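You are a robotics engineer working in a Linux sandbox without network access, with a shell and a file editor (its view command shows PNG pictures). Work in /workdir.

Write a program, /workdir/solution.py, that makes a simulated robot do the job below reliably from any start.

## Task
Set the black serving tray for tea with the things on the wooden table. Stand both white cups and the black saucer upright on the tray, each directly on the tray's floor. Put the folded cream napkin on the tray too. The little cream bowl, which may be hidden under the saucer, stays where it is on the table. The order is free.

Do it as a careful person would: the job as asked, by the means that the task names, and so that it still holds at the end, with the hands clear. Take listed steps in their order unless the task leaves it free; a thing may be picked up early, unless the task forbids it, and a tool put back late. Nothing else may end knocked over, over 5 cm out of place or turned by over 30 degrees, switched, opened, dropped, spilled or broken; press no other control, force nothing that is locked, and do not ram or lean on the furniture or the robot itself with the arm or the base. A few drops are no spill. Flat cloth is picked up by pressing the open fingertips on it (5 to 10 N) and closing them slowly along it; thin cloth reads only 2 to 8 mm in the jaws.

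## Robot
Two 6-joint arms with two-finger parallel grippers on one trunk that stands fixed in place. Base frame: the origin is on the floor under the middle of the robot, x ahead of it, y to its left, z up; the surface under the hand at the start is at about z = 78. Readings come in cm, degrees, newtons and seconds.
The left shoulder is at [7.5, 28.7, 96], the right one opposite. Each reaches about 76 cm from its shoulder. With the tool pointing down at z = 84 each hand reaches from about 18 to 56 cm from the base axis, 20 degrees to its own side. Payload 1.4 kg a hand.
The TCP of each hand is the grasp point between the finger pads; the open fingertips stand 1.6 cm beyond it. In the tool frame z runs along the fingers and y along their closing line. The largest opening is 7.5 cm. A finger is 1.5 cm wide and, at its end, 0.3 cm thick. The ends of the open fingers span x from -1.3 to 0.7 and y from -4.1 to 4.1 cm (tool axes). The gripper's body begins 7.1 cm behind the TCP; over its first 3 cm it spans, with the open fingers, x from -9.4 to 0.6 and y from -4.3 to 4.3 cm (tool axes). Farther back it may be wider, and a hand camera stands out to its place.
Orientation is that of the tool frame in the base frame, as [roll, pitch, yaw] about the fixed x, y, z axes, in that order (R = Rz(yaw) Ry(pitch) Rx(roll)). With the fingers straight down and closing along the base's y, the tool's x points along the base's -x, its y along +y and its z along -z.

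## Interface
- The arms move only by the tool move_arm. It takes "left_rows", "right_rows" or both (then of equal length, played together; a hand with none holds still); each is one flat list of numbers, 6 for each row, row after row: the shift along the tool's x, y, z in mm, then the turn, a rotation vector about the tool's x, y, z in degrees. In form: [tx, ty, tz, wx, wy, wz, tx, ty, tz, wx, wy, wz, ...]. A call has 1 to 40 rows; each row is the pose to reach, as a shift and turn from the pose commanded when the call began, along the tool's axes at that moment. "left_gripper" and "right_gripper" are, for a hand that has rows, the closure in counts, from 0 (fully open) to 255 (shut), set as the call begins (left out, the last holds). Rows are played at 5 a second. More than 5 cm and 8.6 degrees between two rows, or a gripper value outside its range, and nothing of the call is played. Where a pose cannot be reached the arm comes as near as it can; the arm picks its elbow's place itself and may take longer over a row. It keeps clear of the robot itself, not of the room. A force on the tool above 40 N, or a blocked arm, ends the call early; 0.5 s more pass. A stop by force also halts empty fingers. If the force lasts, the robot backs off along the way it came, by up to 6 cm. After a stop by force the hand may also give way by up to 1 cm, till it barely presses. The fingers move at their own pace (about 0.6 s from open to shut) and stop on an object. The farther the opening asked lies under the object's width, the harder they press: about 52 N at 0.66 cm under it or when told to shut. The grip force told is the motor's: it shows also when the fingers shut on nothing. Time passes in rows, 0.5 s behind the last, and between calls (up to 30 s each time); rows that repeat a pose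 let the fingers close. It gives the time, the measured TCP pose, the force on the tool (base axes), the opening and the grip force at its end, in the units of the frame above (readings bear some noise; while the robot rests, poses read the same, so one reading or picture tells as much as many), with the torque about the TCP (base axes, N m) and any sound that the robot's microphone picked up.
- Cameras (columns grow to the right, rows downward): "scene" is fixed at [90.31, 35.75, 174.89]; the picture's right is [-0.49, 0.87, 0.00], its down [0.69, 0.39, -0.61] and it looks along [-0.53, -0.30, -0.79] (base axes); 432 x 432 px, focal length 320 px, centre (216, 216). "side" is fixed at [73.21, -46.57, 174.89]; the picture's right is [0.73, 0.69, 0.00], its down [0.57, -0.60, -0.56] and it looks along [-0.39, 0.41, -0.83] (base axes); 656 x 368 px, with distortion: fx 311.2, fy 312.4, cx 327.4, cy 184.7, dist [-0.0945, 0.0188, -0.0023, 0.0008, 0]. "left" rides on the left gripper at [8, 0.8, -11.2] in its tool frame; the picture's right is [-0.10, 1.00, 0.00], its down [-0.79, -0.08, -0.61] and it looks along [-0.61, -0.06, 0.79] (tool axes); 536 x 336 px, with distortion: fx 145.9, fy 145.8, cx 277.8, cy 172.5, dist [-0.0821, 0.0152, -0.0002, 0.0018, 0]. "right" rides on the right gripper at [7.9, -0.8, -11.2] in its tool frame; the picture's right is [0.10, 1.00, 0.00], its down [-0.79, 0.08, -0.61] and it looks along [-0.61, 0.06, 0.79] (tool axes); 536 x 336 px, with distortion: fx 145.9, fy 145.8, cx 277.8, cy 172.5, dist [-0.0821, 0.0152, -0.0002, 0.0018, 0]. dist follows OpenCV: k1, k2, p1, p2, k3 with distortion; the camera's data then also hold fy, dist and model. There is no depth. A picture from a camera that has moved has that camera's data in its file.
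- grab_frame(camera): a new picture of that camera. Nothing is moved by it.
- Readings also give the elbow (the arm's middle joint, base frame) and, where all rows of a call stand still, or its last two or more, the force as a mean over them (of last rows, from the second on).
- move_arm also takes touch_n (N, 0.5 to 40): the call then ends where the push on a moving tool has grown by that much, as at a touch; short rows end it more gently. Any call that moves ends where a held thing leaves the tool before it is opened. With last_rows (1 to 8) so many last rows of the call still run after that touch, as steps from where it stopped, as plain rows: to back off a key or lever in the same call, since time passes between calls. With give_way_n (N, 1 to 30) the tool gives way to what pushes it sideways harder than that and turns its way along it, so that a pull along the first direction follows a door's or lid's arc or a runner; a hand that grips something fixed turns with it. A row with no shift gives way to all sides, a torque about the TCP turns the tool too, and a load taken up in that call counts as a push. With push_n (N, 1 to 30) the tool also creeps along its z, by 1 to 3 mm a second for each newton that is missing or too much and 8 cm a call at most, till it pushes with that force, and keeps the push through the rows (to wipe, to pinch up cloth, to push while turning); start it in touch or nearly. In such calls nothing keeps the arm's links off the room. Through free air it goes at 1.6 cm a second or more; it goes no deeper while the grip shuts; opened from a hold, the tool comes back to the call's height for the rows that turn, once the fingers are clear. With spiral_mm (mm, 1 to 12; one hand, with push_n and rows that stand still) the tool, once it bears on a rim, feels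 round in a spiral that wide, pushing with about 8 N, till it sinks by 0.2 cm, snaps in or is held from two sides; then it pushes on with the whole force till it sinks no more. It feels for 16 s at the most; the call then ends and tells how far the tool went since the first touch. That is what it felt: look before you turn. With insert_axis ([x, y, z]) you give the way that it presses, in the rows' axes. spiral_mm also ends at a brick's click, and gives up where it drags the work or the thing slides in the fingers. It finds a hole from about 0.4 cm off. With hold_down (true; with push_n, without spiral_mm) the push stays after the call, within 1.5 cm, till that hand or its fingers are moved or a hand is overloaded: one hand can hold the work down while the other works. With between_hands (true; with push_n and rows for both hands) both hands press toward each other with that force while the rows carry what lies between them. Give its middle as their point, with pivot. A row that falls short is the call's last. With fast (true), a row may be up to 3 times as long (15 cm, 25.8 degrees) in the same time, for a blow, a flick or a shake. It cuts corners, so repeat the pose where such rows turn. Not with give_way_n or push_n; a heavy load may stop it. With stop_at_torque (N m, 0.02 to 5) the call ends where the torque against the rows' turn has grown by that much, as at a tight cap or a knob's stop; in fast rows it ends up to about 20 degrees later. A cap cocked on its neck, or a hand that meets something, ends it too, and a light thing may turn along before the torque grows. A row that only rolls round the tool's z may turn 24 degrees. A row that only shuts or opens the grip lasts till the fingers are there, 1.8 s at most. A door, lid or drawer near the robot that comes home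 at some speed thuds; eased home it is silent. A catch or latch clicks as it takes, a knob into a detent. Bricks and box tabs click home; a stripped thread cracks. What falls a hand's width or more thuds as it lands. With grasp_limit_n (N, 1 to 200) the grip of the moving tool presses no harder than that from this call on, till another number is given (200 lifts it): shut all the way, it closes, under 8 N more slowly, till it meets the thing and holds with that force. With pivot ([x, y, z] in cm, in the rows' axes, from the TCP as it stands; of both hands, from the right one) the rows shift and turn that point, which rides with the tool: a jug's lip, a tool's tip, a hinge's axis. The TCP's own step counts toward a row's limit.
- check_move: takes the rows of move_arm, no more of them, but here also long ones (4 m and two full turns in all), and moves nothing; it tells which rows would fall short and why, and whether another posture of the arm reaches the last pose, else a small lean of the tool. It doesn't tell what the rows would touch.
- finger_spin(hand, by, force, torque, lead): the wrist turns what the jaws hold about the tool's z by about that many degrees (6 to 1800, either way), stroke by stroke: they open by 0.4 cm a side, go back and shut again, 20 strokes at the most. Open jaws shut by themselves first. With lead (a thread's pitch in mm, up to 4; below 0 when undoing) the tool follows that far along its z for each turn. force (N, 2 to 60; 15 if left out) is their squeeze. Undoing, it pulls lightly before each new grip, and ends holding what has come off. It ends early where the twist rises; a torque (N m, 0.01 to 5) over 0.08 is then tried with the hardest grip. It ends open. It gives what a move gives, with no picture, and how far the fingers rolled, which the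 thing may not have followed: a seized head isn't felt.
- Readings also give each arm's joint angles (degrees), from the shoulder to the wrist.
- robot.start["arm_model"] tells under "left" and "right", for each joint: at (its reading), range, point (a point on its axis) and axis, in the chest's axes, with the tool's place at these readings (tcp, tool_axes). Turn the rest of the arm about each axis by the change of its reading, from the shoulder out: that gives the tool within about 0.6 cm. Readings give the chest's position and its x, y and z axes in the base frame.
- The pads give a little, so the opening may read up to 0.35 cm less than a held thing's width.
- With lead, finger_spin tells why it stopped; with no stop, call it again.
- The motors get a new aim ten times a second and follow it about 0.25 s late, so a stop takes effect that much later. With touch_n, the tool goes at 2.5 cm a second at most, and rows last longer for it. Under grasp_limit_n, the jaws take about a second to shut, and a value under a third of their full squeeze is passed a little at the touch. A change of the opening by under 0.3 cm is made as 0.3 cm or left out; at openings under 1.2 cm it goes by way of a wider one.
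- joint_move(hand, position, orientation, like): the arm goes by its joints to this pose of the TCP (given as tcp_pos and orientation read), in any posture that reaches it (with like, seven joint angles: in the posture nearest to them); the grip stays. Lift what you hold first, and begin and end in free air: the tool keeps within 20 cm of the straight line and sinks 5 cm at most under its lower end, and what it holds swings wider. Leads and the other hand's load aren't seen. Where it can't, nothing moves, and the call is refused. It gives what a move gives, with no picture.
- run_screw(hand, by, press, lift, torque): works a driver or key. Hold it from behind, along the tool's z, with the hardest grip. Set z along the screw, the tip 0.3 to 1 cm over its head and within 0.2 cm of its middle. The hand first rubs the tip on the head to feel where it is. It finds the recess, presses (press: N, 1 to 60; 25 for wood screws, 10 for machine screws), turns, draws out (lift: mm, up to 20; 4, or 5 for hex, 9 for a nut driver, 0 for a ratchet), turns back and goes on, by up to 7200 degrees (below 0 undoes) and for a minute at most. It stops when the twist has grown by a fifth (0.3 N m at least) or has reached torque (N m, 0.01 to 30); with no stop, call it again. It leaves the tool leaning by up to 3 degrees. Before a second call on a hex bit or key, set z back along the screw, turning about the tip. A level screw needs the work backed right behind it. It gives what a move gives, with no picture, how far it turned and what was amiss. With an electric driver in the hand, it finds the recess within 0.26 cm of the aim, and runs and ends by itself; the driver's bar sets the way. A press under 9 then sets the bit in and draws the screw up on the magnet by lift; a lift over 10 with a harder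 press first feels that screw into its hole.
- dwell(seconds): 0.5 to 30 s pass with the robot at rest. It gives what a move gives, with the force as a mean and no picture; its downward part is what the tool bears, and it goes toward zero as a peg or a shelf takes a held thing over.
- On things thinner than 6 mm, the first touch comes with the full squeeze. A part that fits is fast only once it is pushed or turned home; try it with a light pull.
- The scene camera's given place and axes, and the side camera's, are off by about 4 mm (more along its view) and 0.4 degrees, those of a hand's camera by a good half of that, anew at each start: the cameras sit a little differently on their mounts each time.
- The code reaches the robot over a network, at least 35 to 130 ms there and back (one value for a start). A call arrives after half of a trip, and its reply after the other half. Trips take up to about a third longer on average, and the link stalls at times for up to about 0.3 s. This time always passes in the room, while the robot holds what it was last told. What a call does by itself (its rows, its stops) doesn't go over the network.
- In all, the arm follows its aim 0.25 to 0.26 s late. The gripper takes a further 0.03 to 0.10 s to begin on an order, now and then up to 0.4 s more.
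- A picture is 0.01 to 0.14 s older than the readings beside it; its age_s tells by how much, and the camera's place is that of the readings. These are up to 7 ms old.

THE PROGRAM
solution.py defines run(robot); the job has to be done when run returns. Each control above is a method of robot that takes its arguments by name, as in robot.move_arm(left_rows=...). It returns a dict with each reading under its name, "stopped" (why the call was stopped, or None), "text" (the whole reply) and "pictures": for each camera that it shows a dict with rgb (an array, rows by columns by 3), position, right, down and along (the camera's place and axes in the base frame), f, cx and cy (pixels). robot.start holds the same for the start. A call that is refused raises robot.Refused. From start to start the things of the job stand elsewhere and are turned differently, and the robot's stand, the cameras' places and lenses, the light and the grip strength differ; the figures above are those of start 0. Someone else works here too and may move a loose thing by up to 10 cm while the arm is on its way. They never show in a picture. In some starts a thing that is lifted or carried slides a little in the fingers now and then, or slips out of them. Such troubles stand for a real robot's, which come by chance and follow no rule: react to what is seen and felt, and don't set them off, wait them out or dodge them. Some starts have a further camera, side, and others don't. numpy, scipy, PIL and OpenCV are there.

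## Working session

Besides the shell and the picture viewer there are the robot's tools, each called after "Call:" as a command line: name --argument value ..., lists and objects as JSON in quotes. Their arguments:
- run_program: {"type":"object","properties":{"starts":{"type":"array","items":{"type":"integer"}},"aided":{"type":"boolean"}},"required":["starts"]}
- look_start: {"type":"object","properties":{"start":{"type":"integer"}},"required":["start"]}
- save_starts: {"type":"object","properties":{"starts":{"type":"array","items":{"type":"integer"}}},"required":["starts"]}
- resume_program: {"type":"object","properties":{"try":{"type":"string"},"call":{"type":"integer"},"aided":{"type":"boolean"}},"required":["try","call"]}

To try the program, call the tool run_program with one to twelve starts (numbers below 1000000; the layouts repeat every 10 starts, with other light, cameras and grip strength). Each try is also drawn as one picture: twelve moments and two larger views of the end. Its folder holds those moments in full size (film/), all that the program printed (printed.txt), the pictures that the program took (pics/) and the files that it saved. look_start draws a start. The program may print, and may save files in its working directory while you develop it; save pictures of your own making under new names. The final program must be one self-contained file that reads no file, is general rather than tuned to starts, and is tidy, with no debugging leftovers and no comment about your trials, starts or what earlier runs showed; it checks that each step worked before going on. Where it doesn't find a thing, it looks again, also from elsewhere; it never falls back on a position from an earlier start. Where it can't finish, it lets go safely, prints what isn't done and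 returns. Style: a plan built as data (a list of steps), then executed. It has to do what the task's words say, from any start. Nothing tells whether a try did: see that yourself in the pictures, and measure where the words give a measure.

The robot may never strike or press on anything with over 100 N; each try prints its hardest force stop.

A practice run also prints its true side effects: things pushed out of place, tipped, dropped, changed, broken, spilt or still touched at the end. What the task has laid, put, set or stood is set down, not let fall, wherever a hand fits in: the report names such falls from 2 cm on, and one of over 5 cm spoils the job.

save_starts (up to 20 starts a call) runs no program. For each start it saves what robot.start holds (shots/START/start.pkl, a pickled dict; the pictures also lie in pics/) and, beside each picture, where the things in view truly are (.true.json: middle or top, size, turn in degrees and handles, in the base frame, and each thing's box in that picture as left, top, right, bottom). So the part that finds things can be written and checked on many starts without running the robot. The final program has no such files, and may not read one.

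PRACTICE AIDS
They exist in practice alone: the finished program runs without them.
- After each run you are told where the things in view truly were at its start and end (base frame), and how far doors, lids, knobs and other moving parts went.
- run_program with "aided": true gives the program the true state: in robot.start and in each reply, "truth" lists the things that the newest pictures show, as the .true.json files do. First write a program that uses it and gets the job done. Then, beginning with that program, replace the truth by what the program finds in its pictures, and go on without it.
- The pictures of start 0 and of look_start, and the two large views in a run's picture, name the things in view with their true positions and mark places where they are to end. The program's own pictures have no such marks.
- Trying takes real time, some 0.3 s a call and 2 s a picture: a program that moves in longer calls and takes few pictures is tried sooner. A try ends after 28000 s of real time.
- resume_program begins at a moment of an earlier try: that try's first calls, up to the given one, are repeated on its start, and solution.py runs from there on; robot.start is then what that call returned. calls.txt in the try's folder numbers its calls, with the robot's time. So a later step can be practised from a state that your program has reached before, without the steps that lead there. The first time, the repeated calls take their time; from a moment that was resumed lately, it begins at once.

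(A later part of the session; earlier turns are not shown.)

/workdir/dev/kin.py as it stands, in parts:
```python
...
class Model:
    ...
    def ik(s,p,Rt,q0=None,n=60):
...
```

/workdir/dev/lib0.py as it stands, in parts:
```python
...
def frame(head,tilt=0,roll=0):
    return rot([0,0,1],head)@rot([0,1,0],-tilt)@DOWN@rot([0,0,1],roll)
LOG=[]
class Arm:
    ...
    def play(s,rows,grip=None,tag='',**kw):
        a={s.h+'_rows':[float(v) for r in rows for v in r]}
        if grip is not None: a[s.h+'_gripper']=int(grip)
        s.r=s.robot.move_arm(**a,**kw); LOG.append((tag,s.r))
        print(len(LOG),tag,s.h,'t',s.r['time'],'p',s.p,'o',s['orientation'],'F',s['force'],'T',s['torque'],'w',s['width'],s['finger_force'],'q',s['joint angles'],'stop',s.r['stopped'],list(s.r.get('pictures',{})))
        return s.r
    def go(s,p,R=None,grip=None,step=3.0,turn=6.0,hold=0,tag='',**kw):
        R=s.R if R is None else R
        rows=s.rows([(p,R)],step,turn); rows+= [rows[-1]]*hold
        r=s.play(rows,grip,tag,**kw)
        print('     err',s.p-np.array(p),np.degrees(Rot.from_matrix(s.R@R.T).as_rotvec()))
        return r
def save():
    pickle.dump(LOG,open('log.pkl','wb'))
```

```bash
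cd /workdir/runs/002_start0; ls . pics film; cat calls.txt | cut -c1-200; head -c 5000 printed.txt | tail -c 3800; python3 -c "
import pickle
L=pickle.load(open('log.pkl','rb'))
for t,r in L[3:7]: print(t, r['text'][:900] if 'text' in r else r.keys(),'\n')
"
```

```text
.:
calls.txt
film
film.png
log.pkl
pics
printed.txt
solution.py

film:
00_0s.png
01_0s.png
02_2s.png
03_2s.png
04_7s.png
05_7s.png
06_12s.png
07_12s.png
08_19s.png
09_19s.png
10_22s.png
11_22s.png

pics:
000_left.json
000_left.png
000_right.json
000_right.png
000_scene.json
000_scene.png
000_side.json
000_side.png
003_scene.json
003_scene.png
009_left.json
009_left.png
011_left.json
011_left.png
013_left.json
013_left.png
016_left.json
016_left.png
1 1.4 s move_arm
2 1.5 s check_move
3 1.6 s grab_frame
4 2.4 s move_arm
5 3.2 s move_arm
6 6.8 s move_arm
7 8.4 s move_arm
8 8.4 s grab_frame
9 9.4 s move_arm
10 9.5 s grab_frame
11 11.1 s move_arm
12 11.1 s grab_frame
13 12.0 s move_arm
14 12.1 s grab_frame
15 13.7 s move_arm
16 15.3 s move_arm
17 16.9 s move_arm
18 18.5 s move_arm
19 20.1 s move_arm
20 21.5 s move_arm
[72.8, -13.4, 78.4], [71.4, -13.3, 78.2], [73.6, -12.9, 78.2]], 'lies_open': 0.27}, {'name': 'serving tray', 'centre': [44.5, 11.0, 79.2], 'size': [43.2, 30.3, 2.3], 'yaw': -11.0, 'tilt': 0, 'foot_top_z': [78.0, 80.3], 'handles': [[24.4, 14.7, 80.1], [64.6, 7.3, 80.1]]}, {'name': 'tasting bowl', 'centre': [53.0, -30.0, 79.5], 'size': [8.5, 8.3, 3.0], 'yaw': -90.0, 'tilt': 0, 'foot_top_z': [78.0, 81.0]}]
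1 a right t 1.4 p [ 34.83 -44.94 100.01] o [-179.9, 0.1, -179.9] F [-6.3, 3.4, -4.0] T [-0.02, -0.08, 0.07] w 7.49 0.1 q [-24.2, 20.8, 0.0, 75.3, 83.8, 90.0, -24.3] stop None []
     err [-0.17  0.06  0.01] [-0.1 -0.1  0.1]
time: 1.4
left_tcp_pos: [25.67, 9.18, 99.93]
left_orientation: [-179.7, 0.1, 179.8]
left_force: [-0.3, -0.3, 0.6]
left_torque: [0.0, 0.0, 0.02]
left_width: 7.49
left_finger_force: 0.0
left_joint angles: [40.8, 9.9, 0.0, 89.4, 80.4, 89.8, 40.6]
left_elbow: [11.0, 25.7, 122.0]
right_tcp_pos: [34.83, -44.94, 100.01]
right_orientation: [-179.9, 0.1, -179.9]
right_force: [-6.3, 3.4, -4.0]
right_torque: [-0.02, -0.08, 0.07]
right_width: 7.49
right_finger_force: 0.1
right_joint angles: [-24.2, 20.8, 0.0, 75.3, 83.8, 90.0, -24.3]
right_elbow: [16.38, -34.69, 120.7]
right joints allow a turn about the tool's z of: [150.0, -90.0]
chest position: [0.02, -0.0, 96.01]
chest axes: [[1.0, 0.0, 0.0], [0.0, 1.0, 0.0], [0.0, 0.0, 1.0]]
dict_keys(['stopped', 'text', 'time', 'left_tcp_pos', 'left_orientation', 'left_force', 'left_torque', 'left_width', 'left_finger_force', 'left_joint angles', 'left_elbow', 'right_tcp_pos', 'right_orientation', 'right_force', 'right_torque', 'right_width', 'right_finger_force', 'right_joint angles', 'right_elbow', "right joints allow a turn about the tool's z of", 'chest position', 'chest axes', 'truth', 'pictures'])
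{'stopped': None, 'text': 'right hand would fall short: row 1 (row 1: joint 4 at its end (1 is at the shoulder); short by 34.4 cm and 0.0 degrees; no clear posture reaches the last pose from here)', 'right hand would fall short': 'row 1 (row 1: joint 4 at its end (1 is at the shoulder); short by 34.4 cm and 0.0 degrees; no clear posture reaches the last pose from here)', 'truth': [{'name': 'saucer', 'centre': [53.0, -30.0, 82.1], 'size': [15.2, 14.8, 2.3], 'yaw': -90.0, 'tilt': 0, 'foot_top_z': [81.0, 83.3]}, {'name': 'tray', 'top': [44.5, 11.0, 78.3], 'size': [33.6, 26.6], 'yaw': -11.0}, {'name': 'small cup', 'centre': [42.1, 47.3, 81.1], 'size': [11.7, 9.0, 6.3], 'yaw': 54.0, 'tilt': 0, 'foot_top_z': [78.0, 84.3], 'handles': [[45.2, 51.6, 81.9]]}, {'name': 'large cup', 'centre': [32.7, -29.5, 81.4], 'size': [12.2, 9.5, 6.9], 'yaw': 135.0, 'tilt': 0, 'foot_top_z': [78.0, 84.9], 'handles': [[28.7, -25.5, 82.3]]}, {'name': 'napkin', 'centre': [72.9, -23.9, 78.2], 'corners': [[81.9, -17.2, 78.1], [71.5, -12.8, 78.1], [64.5, -31.2, 78.4], [73.9, -34.9, 78.0]], 'top_z': 79.0, 'own_corners': [[71.5, -12.8, 78.1], [72.8, -13.4, 78.4], [71.4, -13.3, 78.2], [73.6, -12.9, 78.2]], 'lies_open': 0.27}, {'name': 'serving tray', 'centre': [44.5, 11.0, 79.2], 'size': [43.2, 30.3, 2.3], 'yaw': -11.0, 'tilt': 0, 'foot_top_z': [78.0, 80.3], 'handles': [[24.4, 14.7, 80.1], [64.6, 7.3, 80.1]]}, {'name': 'tasting bowl', 'centre': [53.0, -30.0, 79.5], 'size': [8.5, 8.3, 3.0], 'yaw': -90.0, 'tilt': 0, 'foot_top_z': [78.0, 81.0]}], 'pictures': {}}
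taken dict_keys(['stopped', 'text', 'taken', 'truth', 'pictures'])
2 corr right t 2.4 p [ 35.02 -45.   100.07] o [-179.9, 0.2, -179.9] F [-4.8, 2.1, -2.1] T [-0.04, -0.01, 0.09] w 7.49 0.0 q [-24.2, 21.2, 0.0, 74.6, 84.0, 90.0, -24.3] stop None []
     err [0.02 0.   0.07] [-0.1 -0.2  0.1]
3 corr right t 3.2 p [ 34.97 -44.95 100.07] o [180.0, -0.2, -179.8] F [-7.9, 3.2, -3.4] T [0.02, -0.05, 0.05] w 7.49 0.1 q [-24.0, 21.5, 0.0, 74.3, 84.4, 90.1, -24.2] stop None []Llook time: 6.8
left_tcp_pos: [39.59, 15.08, 103.63]
left_orientation: [-178.6, 59.6, 111.7]
left_force: [-3.6, -0.5, -1.5]
left_torque: [0.08, 0.07, 0.1]
left_width: 7.49
left_finger_force: 0.0
left_joint angles: [6.8, -4.4, 0.0, 109.6, 37.2, 39.8, -44.1]
left_elbow: [6.0, 30.02, 122.31]
right_tcp_pos: [34.99, -44.94, 100.08]
right_orientation: [180.0, -0.1, -179.8]
right_force: [-4.6, 1.7, -1.2]
right_torque: [-0.01, -0.01, 0.04]
right_width: 7.49
right_finger_force: 0.0
right_joint angles: [-24.0, 21.5, 0.0, 74.2, 84.4, 90.0, -24.2]
right_elbow: [16.69, -34.81, 120.62]
left joints allow a turn about the tool's z of: [70.0, -170.0]
chest position: [0.02, -0.0, 96.01]
chest axes: [[1.0, 0.0, 0.0], [0.0, 1.0, 0.0], [0.0, 0.0, 1.0]] 

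pose0 time: 8.4
left_tcp_pos: [39.61, 15.1, 103.64]
left_orientation: [-178.9, 59.6, 111.4]
left_force: [-3.5, -0.5, -1.7]
left_torque: [0.03, 0.06, 0.02]
left_width: 7.49
left_finger_force: 0.1
left_joint angles: [6.8, -4.4, 0.0, 109.6, 37.2, 39.8, -44.3]
left_elbow: [6.0, 30.02, 122.31]
right_tcp_pos: [37.88, -34.29, 101.45]
right_orientation: [179.7, -0.1, -179.9]
right_force: [-1.5, 0.5, -3.1]
right_torque: [0.02, -0.03, 0.05]
right_width: 7.49
right_finger_force: 0.1
right_joint angles: [-6.9, 21.9, 0.0, 70.5, 87.8, 89.7, -7.0]
right_elbow: [17.81, -31.42, 120.5]
right hand out of reach, approached as far as the arm can: row 5 (row 5: joint 4 at its end (1 is at the shoulder); short by 2.9 cm and 0.0 degrees)
right joints allow a turn about the tool's z of: [130.0, -110.0]
chest position: [0.02, -0.0, 96.01]
chest axes: [[1.0, 0.0, 0.0], [0.0, 1.0, 0.0], [0.0, 0.0, 1.0]] 

l0 taken 

pose90 time: 9.4
left_tcp_pos: [39.62, 15.09, 103.64]
left_orientation: [-178.9, 59.6, 111.4]
left_force: [-2.4, -0.3, -1.4]
left_torque: [0.08, 0.08, 0.04]
left_width: 7.49
left_finger_force: 0.0
left_joint angles: [6.8, -4.4, 0.0, 109.6, 37.2, 39.8, -44.3]
left_elbow: [6.0, 30.02, 122.31]
right_tcp_pos: [38.18, -32.35, 101.46]
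right_orientation: [179.7, 0.1, -171.4]
right_force: [5.1, -1.5, 2.0]
right_torque: [0.01, 0.01, -0.02]
right_width: 7.49
right_finger_force: 0.1
right_joint angles: [-2.8, 21.9, 0.0, 70.5, 87.6, 89.7, -11.4]
right_elbow: [17.81, -30.61, 120.52]
right hand out of reach, approached as far as the arm can: row 2 (row 2: joint 4 at its end (1 is at the shoulder); short by 0.8 cm and 3.0 degrees)
right joints allow a turn about the tool's z of: [130.0, -110.0]
chest position: [0.02, -0.0, 96.01]
chest axes: [[1.0, 0.0, 0.0], [0.0, 1.0, 0.0], [0.0, 0.0, 1.0]] 
```

View /workdir/runs/002_start0/film.png

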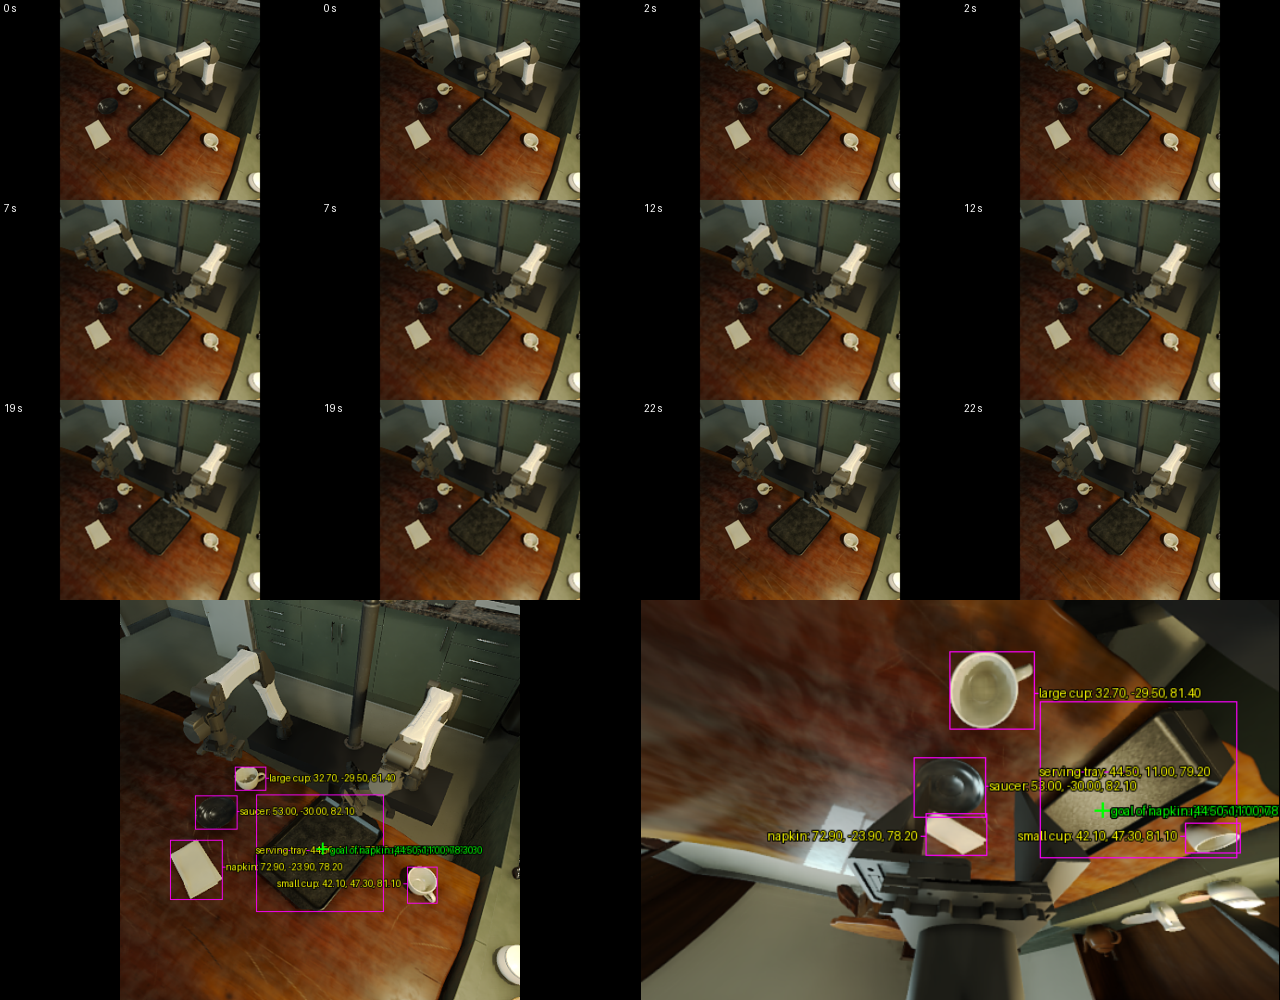

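```bash
cd /workdir/dev && cat > q1.py <<'EOF'
from kin import *
from lib0 import frame
st=pickle.load(open('/workdir/shots/0/start.pkl','rb'))
np.set_printoptions(precision=1,suppress=True)
L,R=Model(st,'left'),Model(st,'right')
for m,p,F in [(L,[36,4,98],frame(-80,50)),(R,[36,-10,95],frame(0)),(R,[36,-10,95],frame(90)),(R,[36,-10,95],frame(-60)),
   (R,[48,-46,88],frame(30,45,90)),(R,[48,-46,88],frame(30,45,-90)),(R,[48,-42,84],frame(50,60,-90)),(R,[48,-42,84],frame(50,60,90)),(R,[44,-40,84],frame(30,55,0)),(R,[64,-22,85],frame(0,40,0))]:
    print(p,m.ik(np.array(p,float),F))
EOF
python3 q1.py
cat > e2.py <<'EOF'
def snap(robot,c,tag):
    r=robot.grab_frame(camera=c); LOG.append((tag,r))
def run(robot):
    L,Rr=Arm(robot,'left'),Arm(robot,'right')
    L.go([36,4,98],frame(-80,50),tag='Llook')
    Rr.go([36,-10,95],frame(0),tag='pose0')
    snap(robot,'left','l0')
    Rr.go([36,-10,95],frame(90),tag='pose90')
    snap(robot,'left','l90')
    Rr.go([36,-10,95],frame(90),grip=255,hold=4,tag='pose90')
    snap(robot,'left','l90c')
    Rr.go([36,-10,95],frame(-60),hold=4,tag='pose-60')
    snap(robot,'left','l-60c')
    Rr.go([36,-10,95],frame(-60),grip=0,hold=4,tag='pose-60')
    snap(robot,'left','l-60')
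    Rr.go([40,-30,95],frame(0),tag='x')
    snap(robot,'right','cup')
    Rr.go([52,-30,92],frame(0,10),tag='x')
    snap(robot,'right','saucer')
    Rr.go([66,-24,90],frame(0,40),tag='x')
    snap(robot,'right','napkin')
    Rr.go([48,-46,95],frame(30,45,-90),tag='x')
    Rr.go([48,-44,86],frame(50,60,-90),tag='x')
    snap(robot,'right','saucerside')
    Rr.go([48,-44,83],frame(50,60,-90),tag='x')
    snap(robot,'right','saucerside')
    snap(robot,'side','saucerside')
    save()
EOF
cat lib0.py e2.py > ../solution.py
```

```text
[36, 4, 98] (array([ 29.9,   2.7, 111.2,  28.7,  54. , -37.6]), np.float64(9.823577502342145e-05))
[36, -10, 95] (array([30.2, 28.4, 75.8, 75.8, 90. , 30.2]), np.float64(0.0005429354384304988))
[36, -10, 95] (array([ 39.1,  25.7,  79.8,  74.5,  90. , -50.9]), np.float64(0.003204663926026336))
[36, -10, 95] (array([26.7, 19.6, 88.3, 72. , 90. , 86.7]), np.float64(0.0001956788228815813))
[48, -46, 88] (array([-37.1,  35.1,  94.3,  29.3,  49.4,  30.9]), np.float64(0.0005307070375910111))
[48, -46, 88] (array([ -31. ,   18.8,  120. ,   15.2,   51.8, -118. ]), np.float64(8.526744693735326))
[48, -42, 84] (array([ -33.6,   30.9,  119.4,   18.4,   30.6, -118. ]), np.float64(17.543691425271167))
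[48, -42, 84] (array([-35.6,  49.6,  86.4,  36.5,  30.3,   8.7]), np.float64(0.0014043333527493428))
[44, -40, 84] (array([-28.7,  18.2, 131. ,  -5.8,  45.6, -43.4]), np.float64(0.00013368373717506857))
[64, -22, 85] (array([ 9. , 50.1, 69. , 21.2, 95.8,  6.9]), np.float64(0.000392520597994593))
```

```bash
cd /workdir/dev && sed -i 's/frame(30,45,-90)/frame(30,45,90)/; s/frame(50,60,-90)/frame(50,60,90)/g' e2.py && cat lib0.py e2.py > ../solution.py
```

```text
(no output)
```

Call:
run_program --starts '[0]' --aided true

```text
start 0: the program ran to its end; ended at 33 s after 23 calls; force stops 0; side effects: none; picture: runs/003_start0/film.png
truly, at the start (base frame, cm): saucer middle [53.0, -30.0, 82.1], turned -90.0 degrees; tray top [44.5, 11.0, 78.3], turned -11.0 degrees; small cup middle [42.1, 47.3, 81.1], turned 54.0 degrees; large cup middle [32.7, -29.5, 81.4], turned 135.0 degrees; napkin middle [72.9, -23.9, 78.2], its own corners [[71.5, -12.8, 78.1], [72.8, -13.4, 78.4], [71.4, -13.3, 78.2], [73.6, -12.9, 78.2]], 27% lying open; serving tray middle [44.5, 11.0, 79.2], turned -11.0 degrees; tasting bowl middle [53.0, -30.0, 79.5], turned -90.0 degrees
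truly, at the end (base frame, cm): saucer middle [53.0, -30.0, 82.1], turned -90.0 degrees; tray top [44.5, 11.0, 78.3], turned -11.0 degrees; small cup middle [42.1, 47.3, 81.1], turned 54.0 degrees; large cup middle [32.7, -29.5, 81.4], turned 135.0 degrees; napkin middle [72.9, -23.9, 78.2], its own corners [[71.5, -12.8, 78.1], [72.8, -13.4, 78.4], [71.4, -13.3, 78.2], [73.6, -12.9, 78.2]], 27% lying open; tasting bowl middle [53.0, -30.0, 79.5], turned -90.0 degrees; serving tray middle [44.5, 11.0, 79.2], turned -11.0 degrees
None []
     err [0.02 0.05 0.29] [ 0.09 -0.51  0.21]
2 pose0 right t 7.3 p [35.97 -9.79 95.25] o [179.7, 0.0, -179.8] F [-7.3, -5.3, -3.5] T [0.09, -0.05, 0.04] w 7.49 0.1 q [30.3, 28.5, 0.0, 75.1, 76.3, 89.7, 30.2] stop None []
     err [-0.03  0.21  0.25] [0.3 0.  0.2]
4 pose90 right t 11.0 p [ 36.06 -10.12  94.46] o [179.5, -0.5, -90.5] F [4.1, 3.3, 0.4] T [-0.02, 0.04, -0.05] w 7.49 0.2 q [38.9, 26.5, 0.0, 80.0, 74.3, 90.1, -50.6] stop None []
     err [ 0.06 -0.12 -0.54] [-0.5  0.5 -0.5]
6 pose90 right t 12.7 p [ 35.94 -10.02  94.88] o [179.9, -0.2, -90.0] F [1.2, 0.8, 0.2] T [-0.02, 0.0, 0.03] w 0.0 35.5 q [39.2, 25.8, 0.0, 80.0, 74.4, 90.1, -50.8] stop None []
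     err [-0.06 -0.02 -0.12] [-0.2  0.1 -0. ]
8 pose-60 right t 19.2 p [35.91 -9.93 95.27] o [179.6, 0.0, 120.9] F [3.1, 2.2, 1.5] T [-0.06, 0.02, 0.06] w 0.0 34.7 q [26.8, 19.3, 0.0, 88.2, 72.2, 90.0, 85.9] stop None []
     err [-0.09  0.07  0.27] [ 0.2  -0.34  0.9 ]
10 pose-60 right t 20.9 p [ 36.02 -10.01  95.25] o [179.7, 0.0, 119.9] F [1.0, 0.8, 0.2] T [0.0, 0.01, 0.03] w 7.49 0.1 q [26.7, 19.3, 0.0, 88.1, 72.2, 90.0, 86.8] stop None []
     err [ 0.02 -0.01  0.25] [ 0.15 -0.26 -0.1 ]
12 x right t 23.7 p [ 39.65 -30.15  94.9 ] o [-179.9, 0.1, 179.2] F [-6.9, 0.8, -2.9] T [-0.02, -0.05, -0.07] w 7.49 0.1 q [-0.3, 24.2, 0.0, 82.2, 73.6, 90.1, 0.5] stop None []
     err [-0.35 -0.15 -0.1 ] [-0.1 -0.1 -0.8]
14 x right t 25.5 p [ 52.12 -29.92  92.29] o [179.9, 9.9, -179.8] F [5.4, 0.0, 1.7] T [-0.06, 0.11, 0.02] w 7.49 0.1 q [0.0, 46.8, 0.0, 51.0, 72.3, 89.8, -0.1] stop None []
     err [0.12 0.08 0.29] [0.1  0.1  0.22]
16 x right t 27.4 p [ 65.67 -24.17  90.03] o [179.9, 39.6, -179.8] F [1.3, -0.2, 1.2] T [0.1, 0.16, 0.01] w 7.49 0.0 q [6.3, 52.3, 0.0, 53.3, 35.0, 93.8, 4.7] stop None []
     err [-0.33 -0.17  0.03] [0.08 0.4  0.26]
18 x right t 30.5 p [ 48.26 -45.74  94.24] o [135.1, 0.8, 119.8] F [-3.3, 3.1, -0.3] T [-0.1, -0.02, -0.05] w 7.49 0.0 q [-36.4, 29.9, 0.0, 87.6, 40.0, 50.1, 31.7] stop None []
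     err [ 0.26  0.26 -0.76] [-0.74 -0.31 -0.2 ]
19 x right t 32.1 p [ 47.97 -43.91  86.36] o [119.9, -0.4, 139.6] F [-1.5, 2.0, 1.0] T [-0.05, 0.11, -0.02] w 7.49 0.1 q [-37.6, 50.0, 0.0, 79.6, 46.0, 30.0, 5.5] stop None []
     err [-0.03  0.09  0.36] [ 0.33  0.24 -0.4 ]
21 x right t 33.2 p [ 48.04 -43.97  83.24] o [120.0, -0.1, 140.3] F [-4.6, 4.6, 2.5] T [-0.03, 0.06, -0.01] w 7.49 0.1 q [-37.6, 54.1, 0.0, 79.5, 42.9, 30.0, 4.2] stop None []
     err [0.04 0.03 0.24] [0.06 0.08 0.3 ]
```

```bash
cd /workdir/dev && cat > mont.py <<'EOF'
import sys, glob
from PIL import Image, ImageDraw
# usage: mont.py out scale ncols [crop l,t,r,b | -] files...
out,scale,nc,crop=sys.argv[1],float(sys.argv[2]),int(sys.argv[3]),sys.argv[4]
ims=[]
for f in sys.argv[5:]:
    im=Image.open(f).convert('RGB')
    if crop!='-': im=im.crop(tuple(map(int,crop.split(','))))
    im=im.resize((int(im.width*scale),int(im.height*scale)),Image.LANCZOS)
    import os
    g=float(os.environ.get('G',1))
    if g!=1: im=im.point(lambda v:int(255*(v/255)**g))
    ImageDraw.Draw(im).text((3,3),'/'.join(f.split('/')[-3:]),fill=(0,255,255))
    ims.append(im)
w=max(i.width for i in ims);h=max(i.height for i in ims)
M=Image.new('RGB',(w*nc,h*((len(ims)+nc-1)//nc)))
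for i,im in enumerate(ims): M.paste(im,((i%nc)*w,(i//nc)*h))
M.save(out)
EOF
cd ../runs/003_start0/pics; ls *.png; G=0.6 python3 /workdir/dev/mont.py /tmp/a.png 2.2 3 150,0,400,230 $(ls *_left.png | tail -5); G=0.8 python3 /workdir/dev/mont.py /tmp/b.png 1.5 2 - $(ls *_right.png | tail -5) $(ls *side.png | tail -1)
```

```text
000_left.png
000_right.png
000_scene.png
000_side.png
004_left.png
006_left.png
009_left.png
012_left.png
014_left.png
016_right.png
019_right.png
021_right.png
025_right.png
027_right.png
028_side.png
```

View /tmp/a.png

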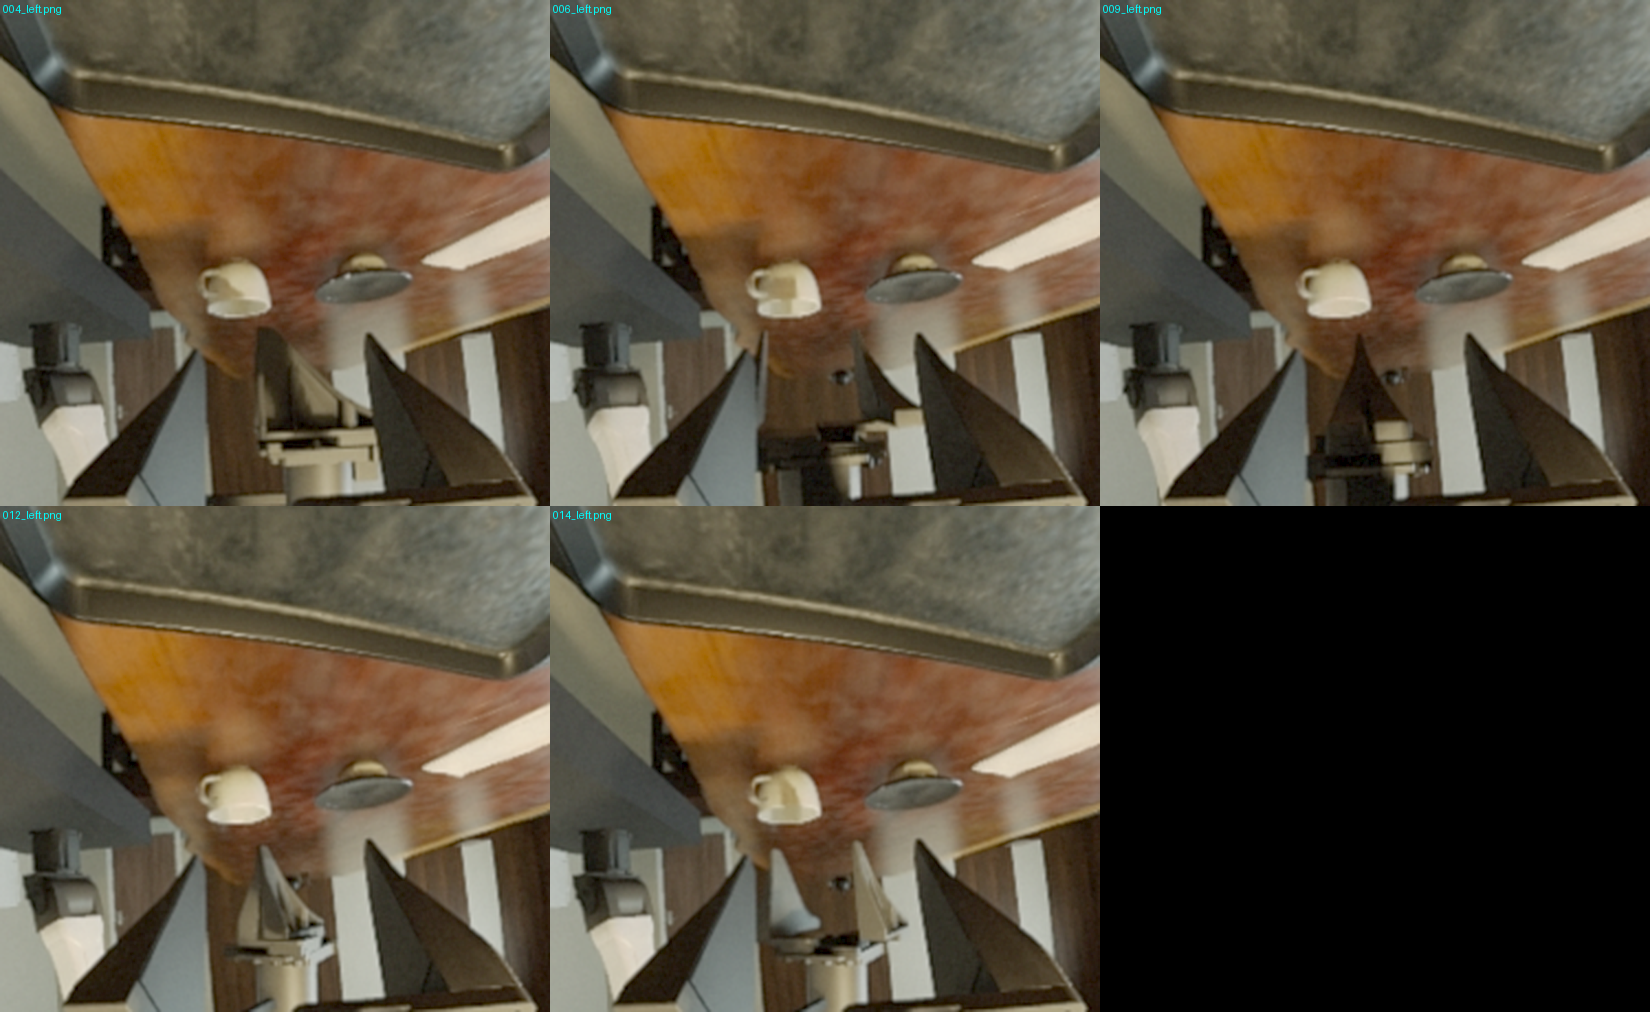

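View /tmp/b.png

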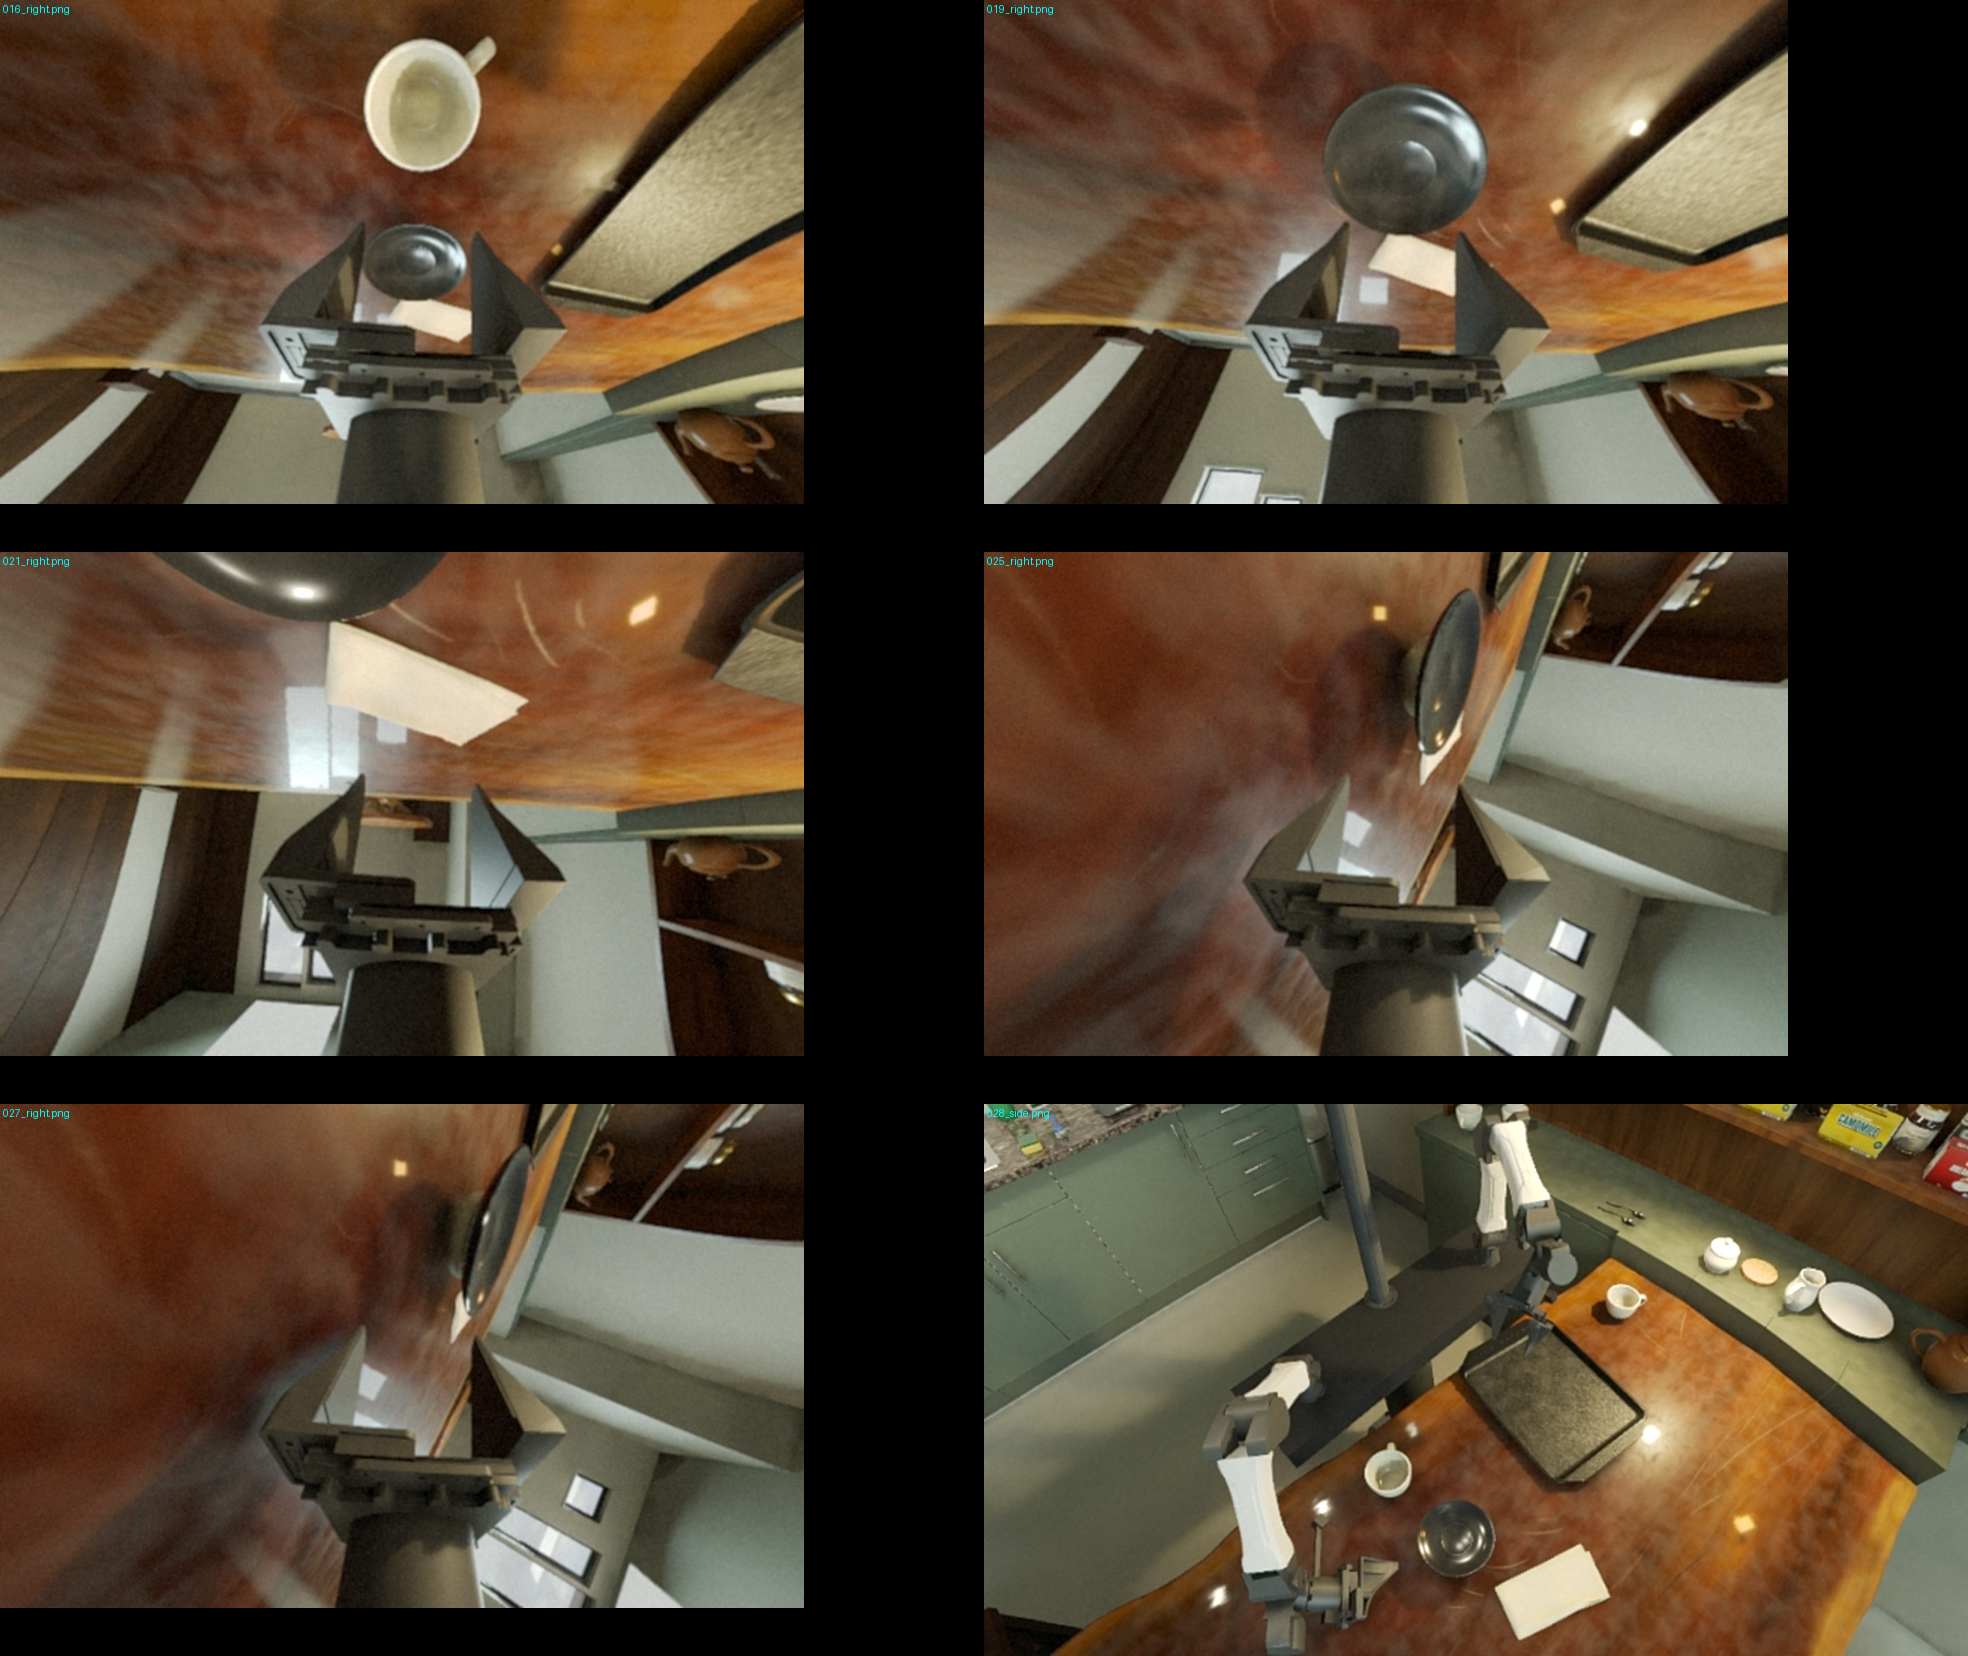

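```bash
cd /workdir/dev && cat >> lib0.py <<'EOF'
def snap(robot,c,tag=''):
    r=robot.grab_frame(camera=c); LOG.append((tag,r)); return r
def T(r,name):
    for t in r['truth']:
        if t['name']==name: return t
def show(r,*names):
    for n in names:
        t=T(r,n); print('     TRUE',{k:v for k,v in t.items() if k not in('box',)} if t else n+' unseen')
def hv(deg): return np.array([np.cos(np.radians(deg)),np.sin(np.radians(deg)),0])
Z=np.array([0,0,1.])
def counts(w): return int(round(255*(1-w/7.5)))
EOF
cat > e3.py <<'EOF'
def run(robot):
    L,A=Arm(robot,'left'),Arm(robot,'right')
    c=np.array(T(robot.start,'saucer')['centre']); c[2]=81.0
    head=50
    A.go([40,-47,98],frame(10,20,45),tag='x',grip=counts(4))
    for tilt in (60,45):
        R=frame(head,tilt,90); g=c-6.9*hv(head)+1.8*Z
        A.go(g-5*R[:,2]+4*Z,R,tag='pre0',grip=counts(4))
        A.go(g-5*R[:,2],R,tag='pre')
        A.go(g,R,step=1,tag='in'); A.go(g,R,tag='in2')
        snap(robot,'right')
        r=A.play([np.zeros(6)]*8,grip=255,tag='close',grasp_limit_n=30); show(r,'saucer','tasting bowl')
        r=snap(robot,'right'); show(r,'saucer')
        r=A.go(A.p+3*Z,R,step=1,tag='lift',hold=3); 
        r=snap(robot,'right'); show(r,'saucer','tasting bowl')
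        r=A.play([np.zeros(6)]*8,tag='wait');show(r,'saucer')
        r=A.go(g,R,step=0.5,tag='down',hold=3);show(r,'saucer')
        r=A.play([np.zeros(6)]*8,grip=counts(3),tag='open'); show(r,'saucer','tasting bowl')
        r=A.go(g-5*R[:,2],R,step=1,tag='back'); r=snap(robot,'right'); show(r,'saucer','tasting bowl')
        c[:2]=T(r,'saucer')['centre'][:2]
    save()
EOF
cat lib0.py e3.py > ../solution.py
```

```text
(no output)
```

Call:
run_program --starts '[0]' --aided true

```text
start 0: the program ran to its end; ended at 41 s after 29 calls; force stops 0; side effects: none; picture: runs/004_start0/film.png
truly, at the start (base frame, cm): saucer middle [53.0, -30.0, 82.1], turned -90.0 degrees; tray top [44.5, 11.0, 78.3], turned -11.0 degrees; small cup middle [42.1, 47.3, 81.1], turned 54.0 degrees; large cup middle [32.7, -29.5, 81.4], turned 135.0 degrees; napkin middle [72.9, -23.9, 78.2], its own corners [[71.5, -12.8, 78.1], [72.8, -13.4, 78.4], [71.4, -13.3, 78.2], [73.6, -12.9, 78.2]], 27% lying open; serving tray middle [44.5, 11.0, 79.2], turned -11.0 degrees; tasting bowl middle [53.0, -30.0, 79.5], turned -90.0 degrees
truly, at the end (base frame, cm): saucer middle [52.7, -31.2, 82.1], turned -90.0 degrees; tray top [44.5, 11.0, 78.3], turned -11.0 degrees; small cup middle [42.1, 47.3, 81.1], turned 54.0 degrees; large cup middle [32.7, -29.5, 81.4], turned 135.0 degrees; napkin middle [72.9, -23.9, 78.2], its own corners [[71.5, -12.8, 78.1], [72.8, -13.4, 78.4], [71.4, -13.3, 78.2], [73.6, -12.9, 78.2]], 27% lying open; tasting bowl middle [53.1, -30.0, 79.5], turned -90.0 degrees; serving tray middle [44.5, 11.0, 79.2], turned -11.0 degrees
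 'tilt': 1, 'foot_top_z': [80.8, 83.6]}
     TRUE {'name': 'tasting bowl', 'centre': [53.0, -30.0, 79.5], 'size': [8.5, 8.3, 3.0], 'yaw': -90.0, 'tilt': 1, 'foot_top_z': [77.9, 81.1]}
     TRUE {'name': 'saucer', 'centre': [53.0, -30.6, 82.2], 'size': [15.2, 14.8, 2.3], 'yaw': -90.0, 'tilt': 1, 'foot_top_z': [80.8, 83.6]}
23 lift right t 32.0 p [ 48.11 -35.61  84.67] o [136.9, -0.8, 139.7] F [2.3, -2.6, -3.0] T [0.1, -0.15, 0.04] w 0.45 26.7 q [-24.3, 38.4, 0.0, 95.8, 32.0, 48.7, 21.6] stop None []
     err [-0.63 -0.1  -1.41] [-0.94  1.84 -0.29]
     TRUE {'name': 'saucer', 'centre': [52.4, -30.9, 82.5], 'size': [15.2, 14.8, 2.3], 'yaw': -90.0, 'tilt': 12, 'foot_top_z': [79.2, 85.8]}
     TRUE {'name': 'tasting bowl', 'centre': [53.1, -30.0, 79.6], 'size': [8.5, 8.3, 3.0], 'yaw': -90.0, 'tilt': 3, 'foot_top_z': [77.8, 81.4]}
25 wait right t 34.3 p [ 48.12 -35.6   84.68] o [136.9, -0.8, 139.7] F [1.4, -1.7, -2.3] T [0.11, -0.1, 0.05] w 0.45 27.0 q [-24.2, 38.4, 0.0, 95.8, 32.0, 48.7, 21.6] stop None []
     TRUE {'name': 'saucer', 'centre': [52.4, -30.9, 82.5], 'size': [15.2, 14.8, 2.3], 'yaw': -90.0, 'tilt': 12, 'foot_top_z': [79.2, 85.8]}
26 down right t 36.3 p [ 48.77 -35.83  84.31] o [135.0, 0.9, 140.0] F [-1.8, 1.2, 2.6] T [0.06, 0.02, -0.03] w 0.45 26.4 q [-24.6, 39.4, 0.0, 95.8, 29.2, 47.3, 21.2] stop None []
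     err [0.21 0.06 1.51] [-0.58 -0.69 -0.  ]
     TRUE {'name': 'saucer', 'centre': [53.1, -30.9, 82.5], 'size': [15.2, 14.8, 2.3], 'yaw': -90.0, 'tilt': 10, 'foot_top_z': [79.5, 85.5]}
27 open right t 38.9 p [ 48.78 -35.91  84.16] o [134.9, 0.7, 140.0] F [-4.0, 2.6, 1.8] T [0.1, 0.04, -0.01] w 2.97 0.7 q [-24.7, 39.7, 0.0, 95.6, 29.2, 47.1, 21.1] stop None []
     TRUE {'name': 'saucer', 'centre': [52.7, -31.2, 82.2], 'size': [15.2, 14.8, 2.3], 'yaw': -90.0, 'tilt': 1, 'foot_top_z': [80.9, 83.4]}
     TRUE {'name': 'tasting bowl', 'centre': [53.1, -30.0, 79.5], 'size': [8.5, 8.3, 3.0], 'yaw': -90.0, 'tilt': 0, 'foot_top_z': [78.0, 81.0]}
28 back right t 40.5 p [ 45.94 -38.55  84.87] o [136.3, -0.8, 139.8] F [4.2, -1.8, -3.1] T [-0.05, 0.06, -0.03] w 2.97 0.1 q [-29.4, 38.1, 0.0, 95.7, 36.8, 47.1, 14.8] stop None []
     err [-0.35  0.04 -1.47] [-0.48  1.45 -0.19]
     TRUE {'name': 'saucer', 'centre': [52.7, -31.2, 82.1], 'size': [15.2, 14.8, 2.3], 'yaw': -90.0, 'tilt': 0, 'foot_top_z': [81.0, 83.3]}
     TRUE {'name': 'tasting bowl', 'centre': [53.1, -30.0, 79.5], 'size': [8.5, 8.3, 3.0], 'yaw': -90.0, 'tilt': 0, 'foot_top_z': [78.0, 81.0]}
```

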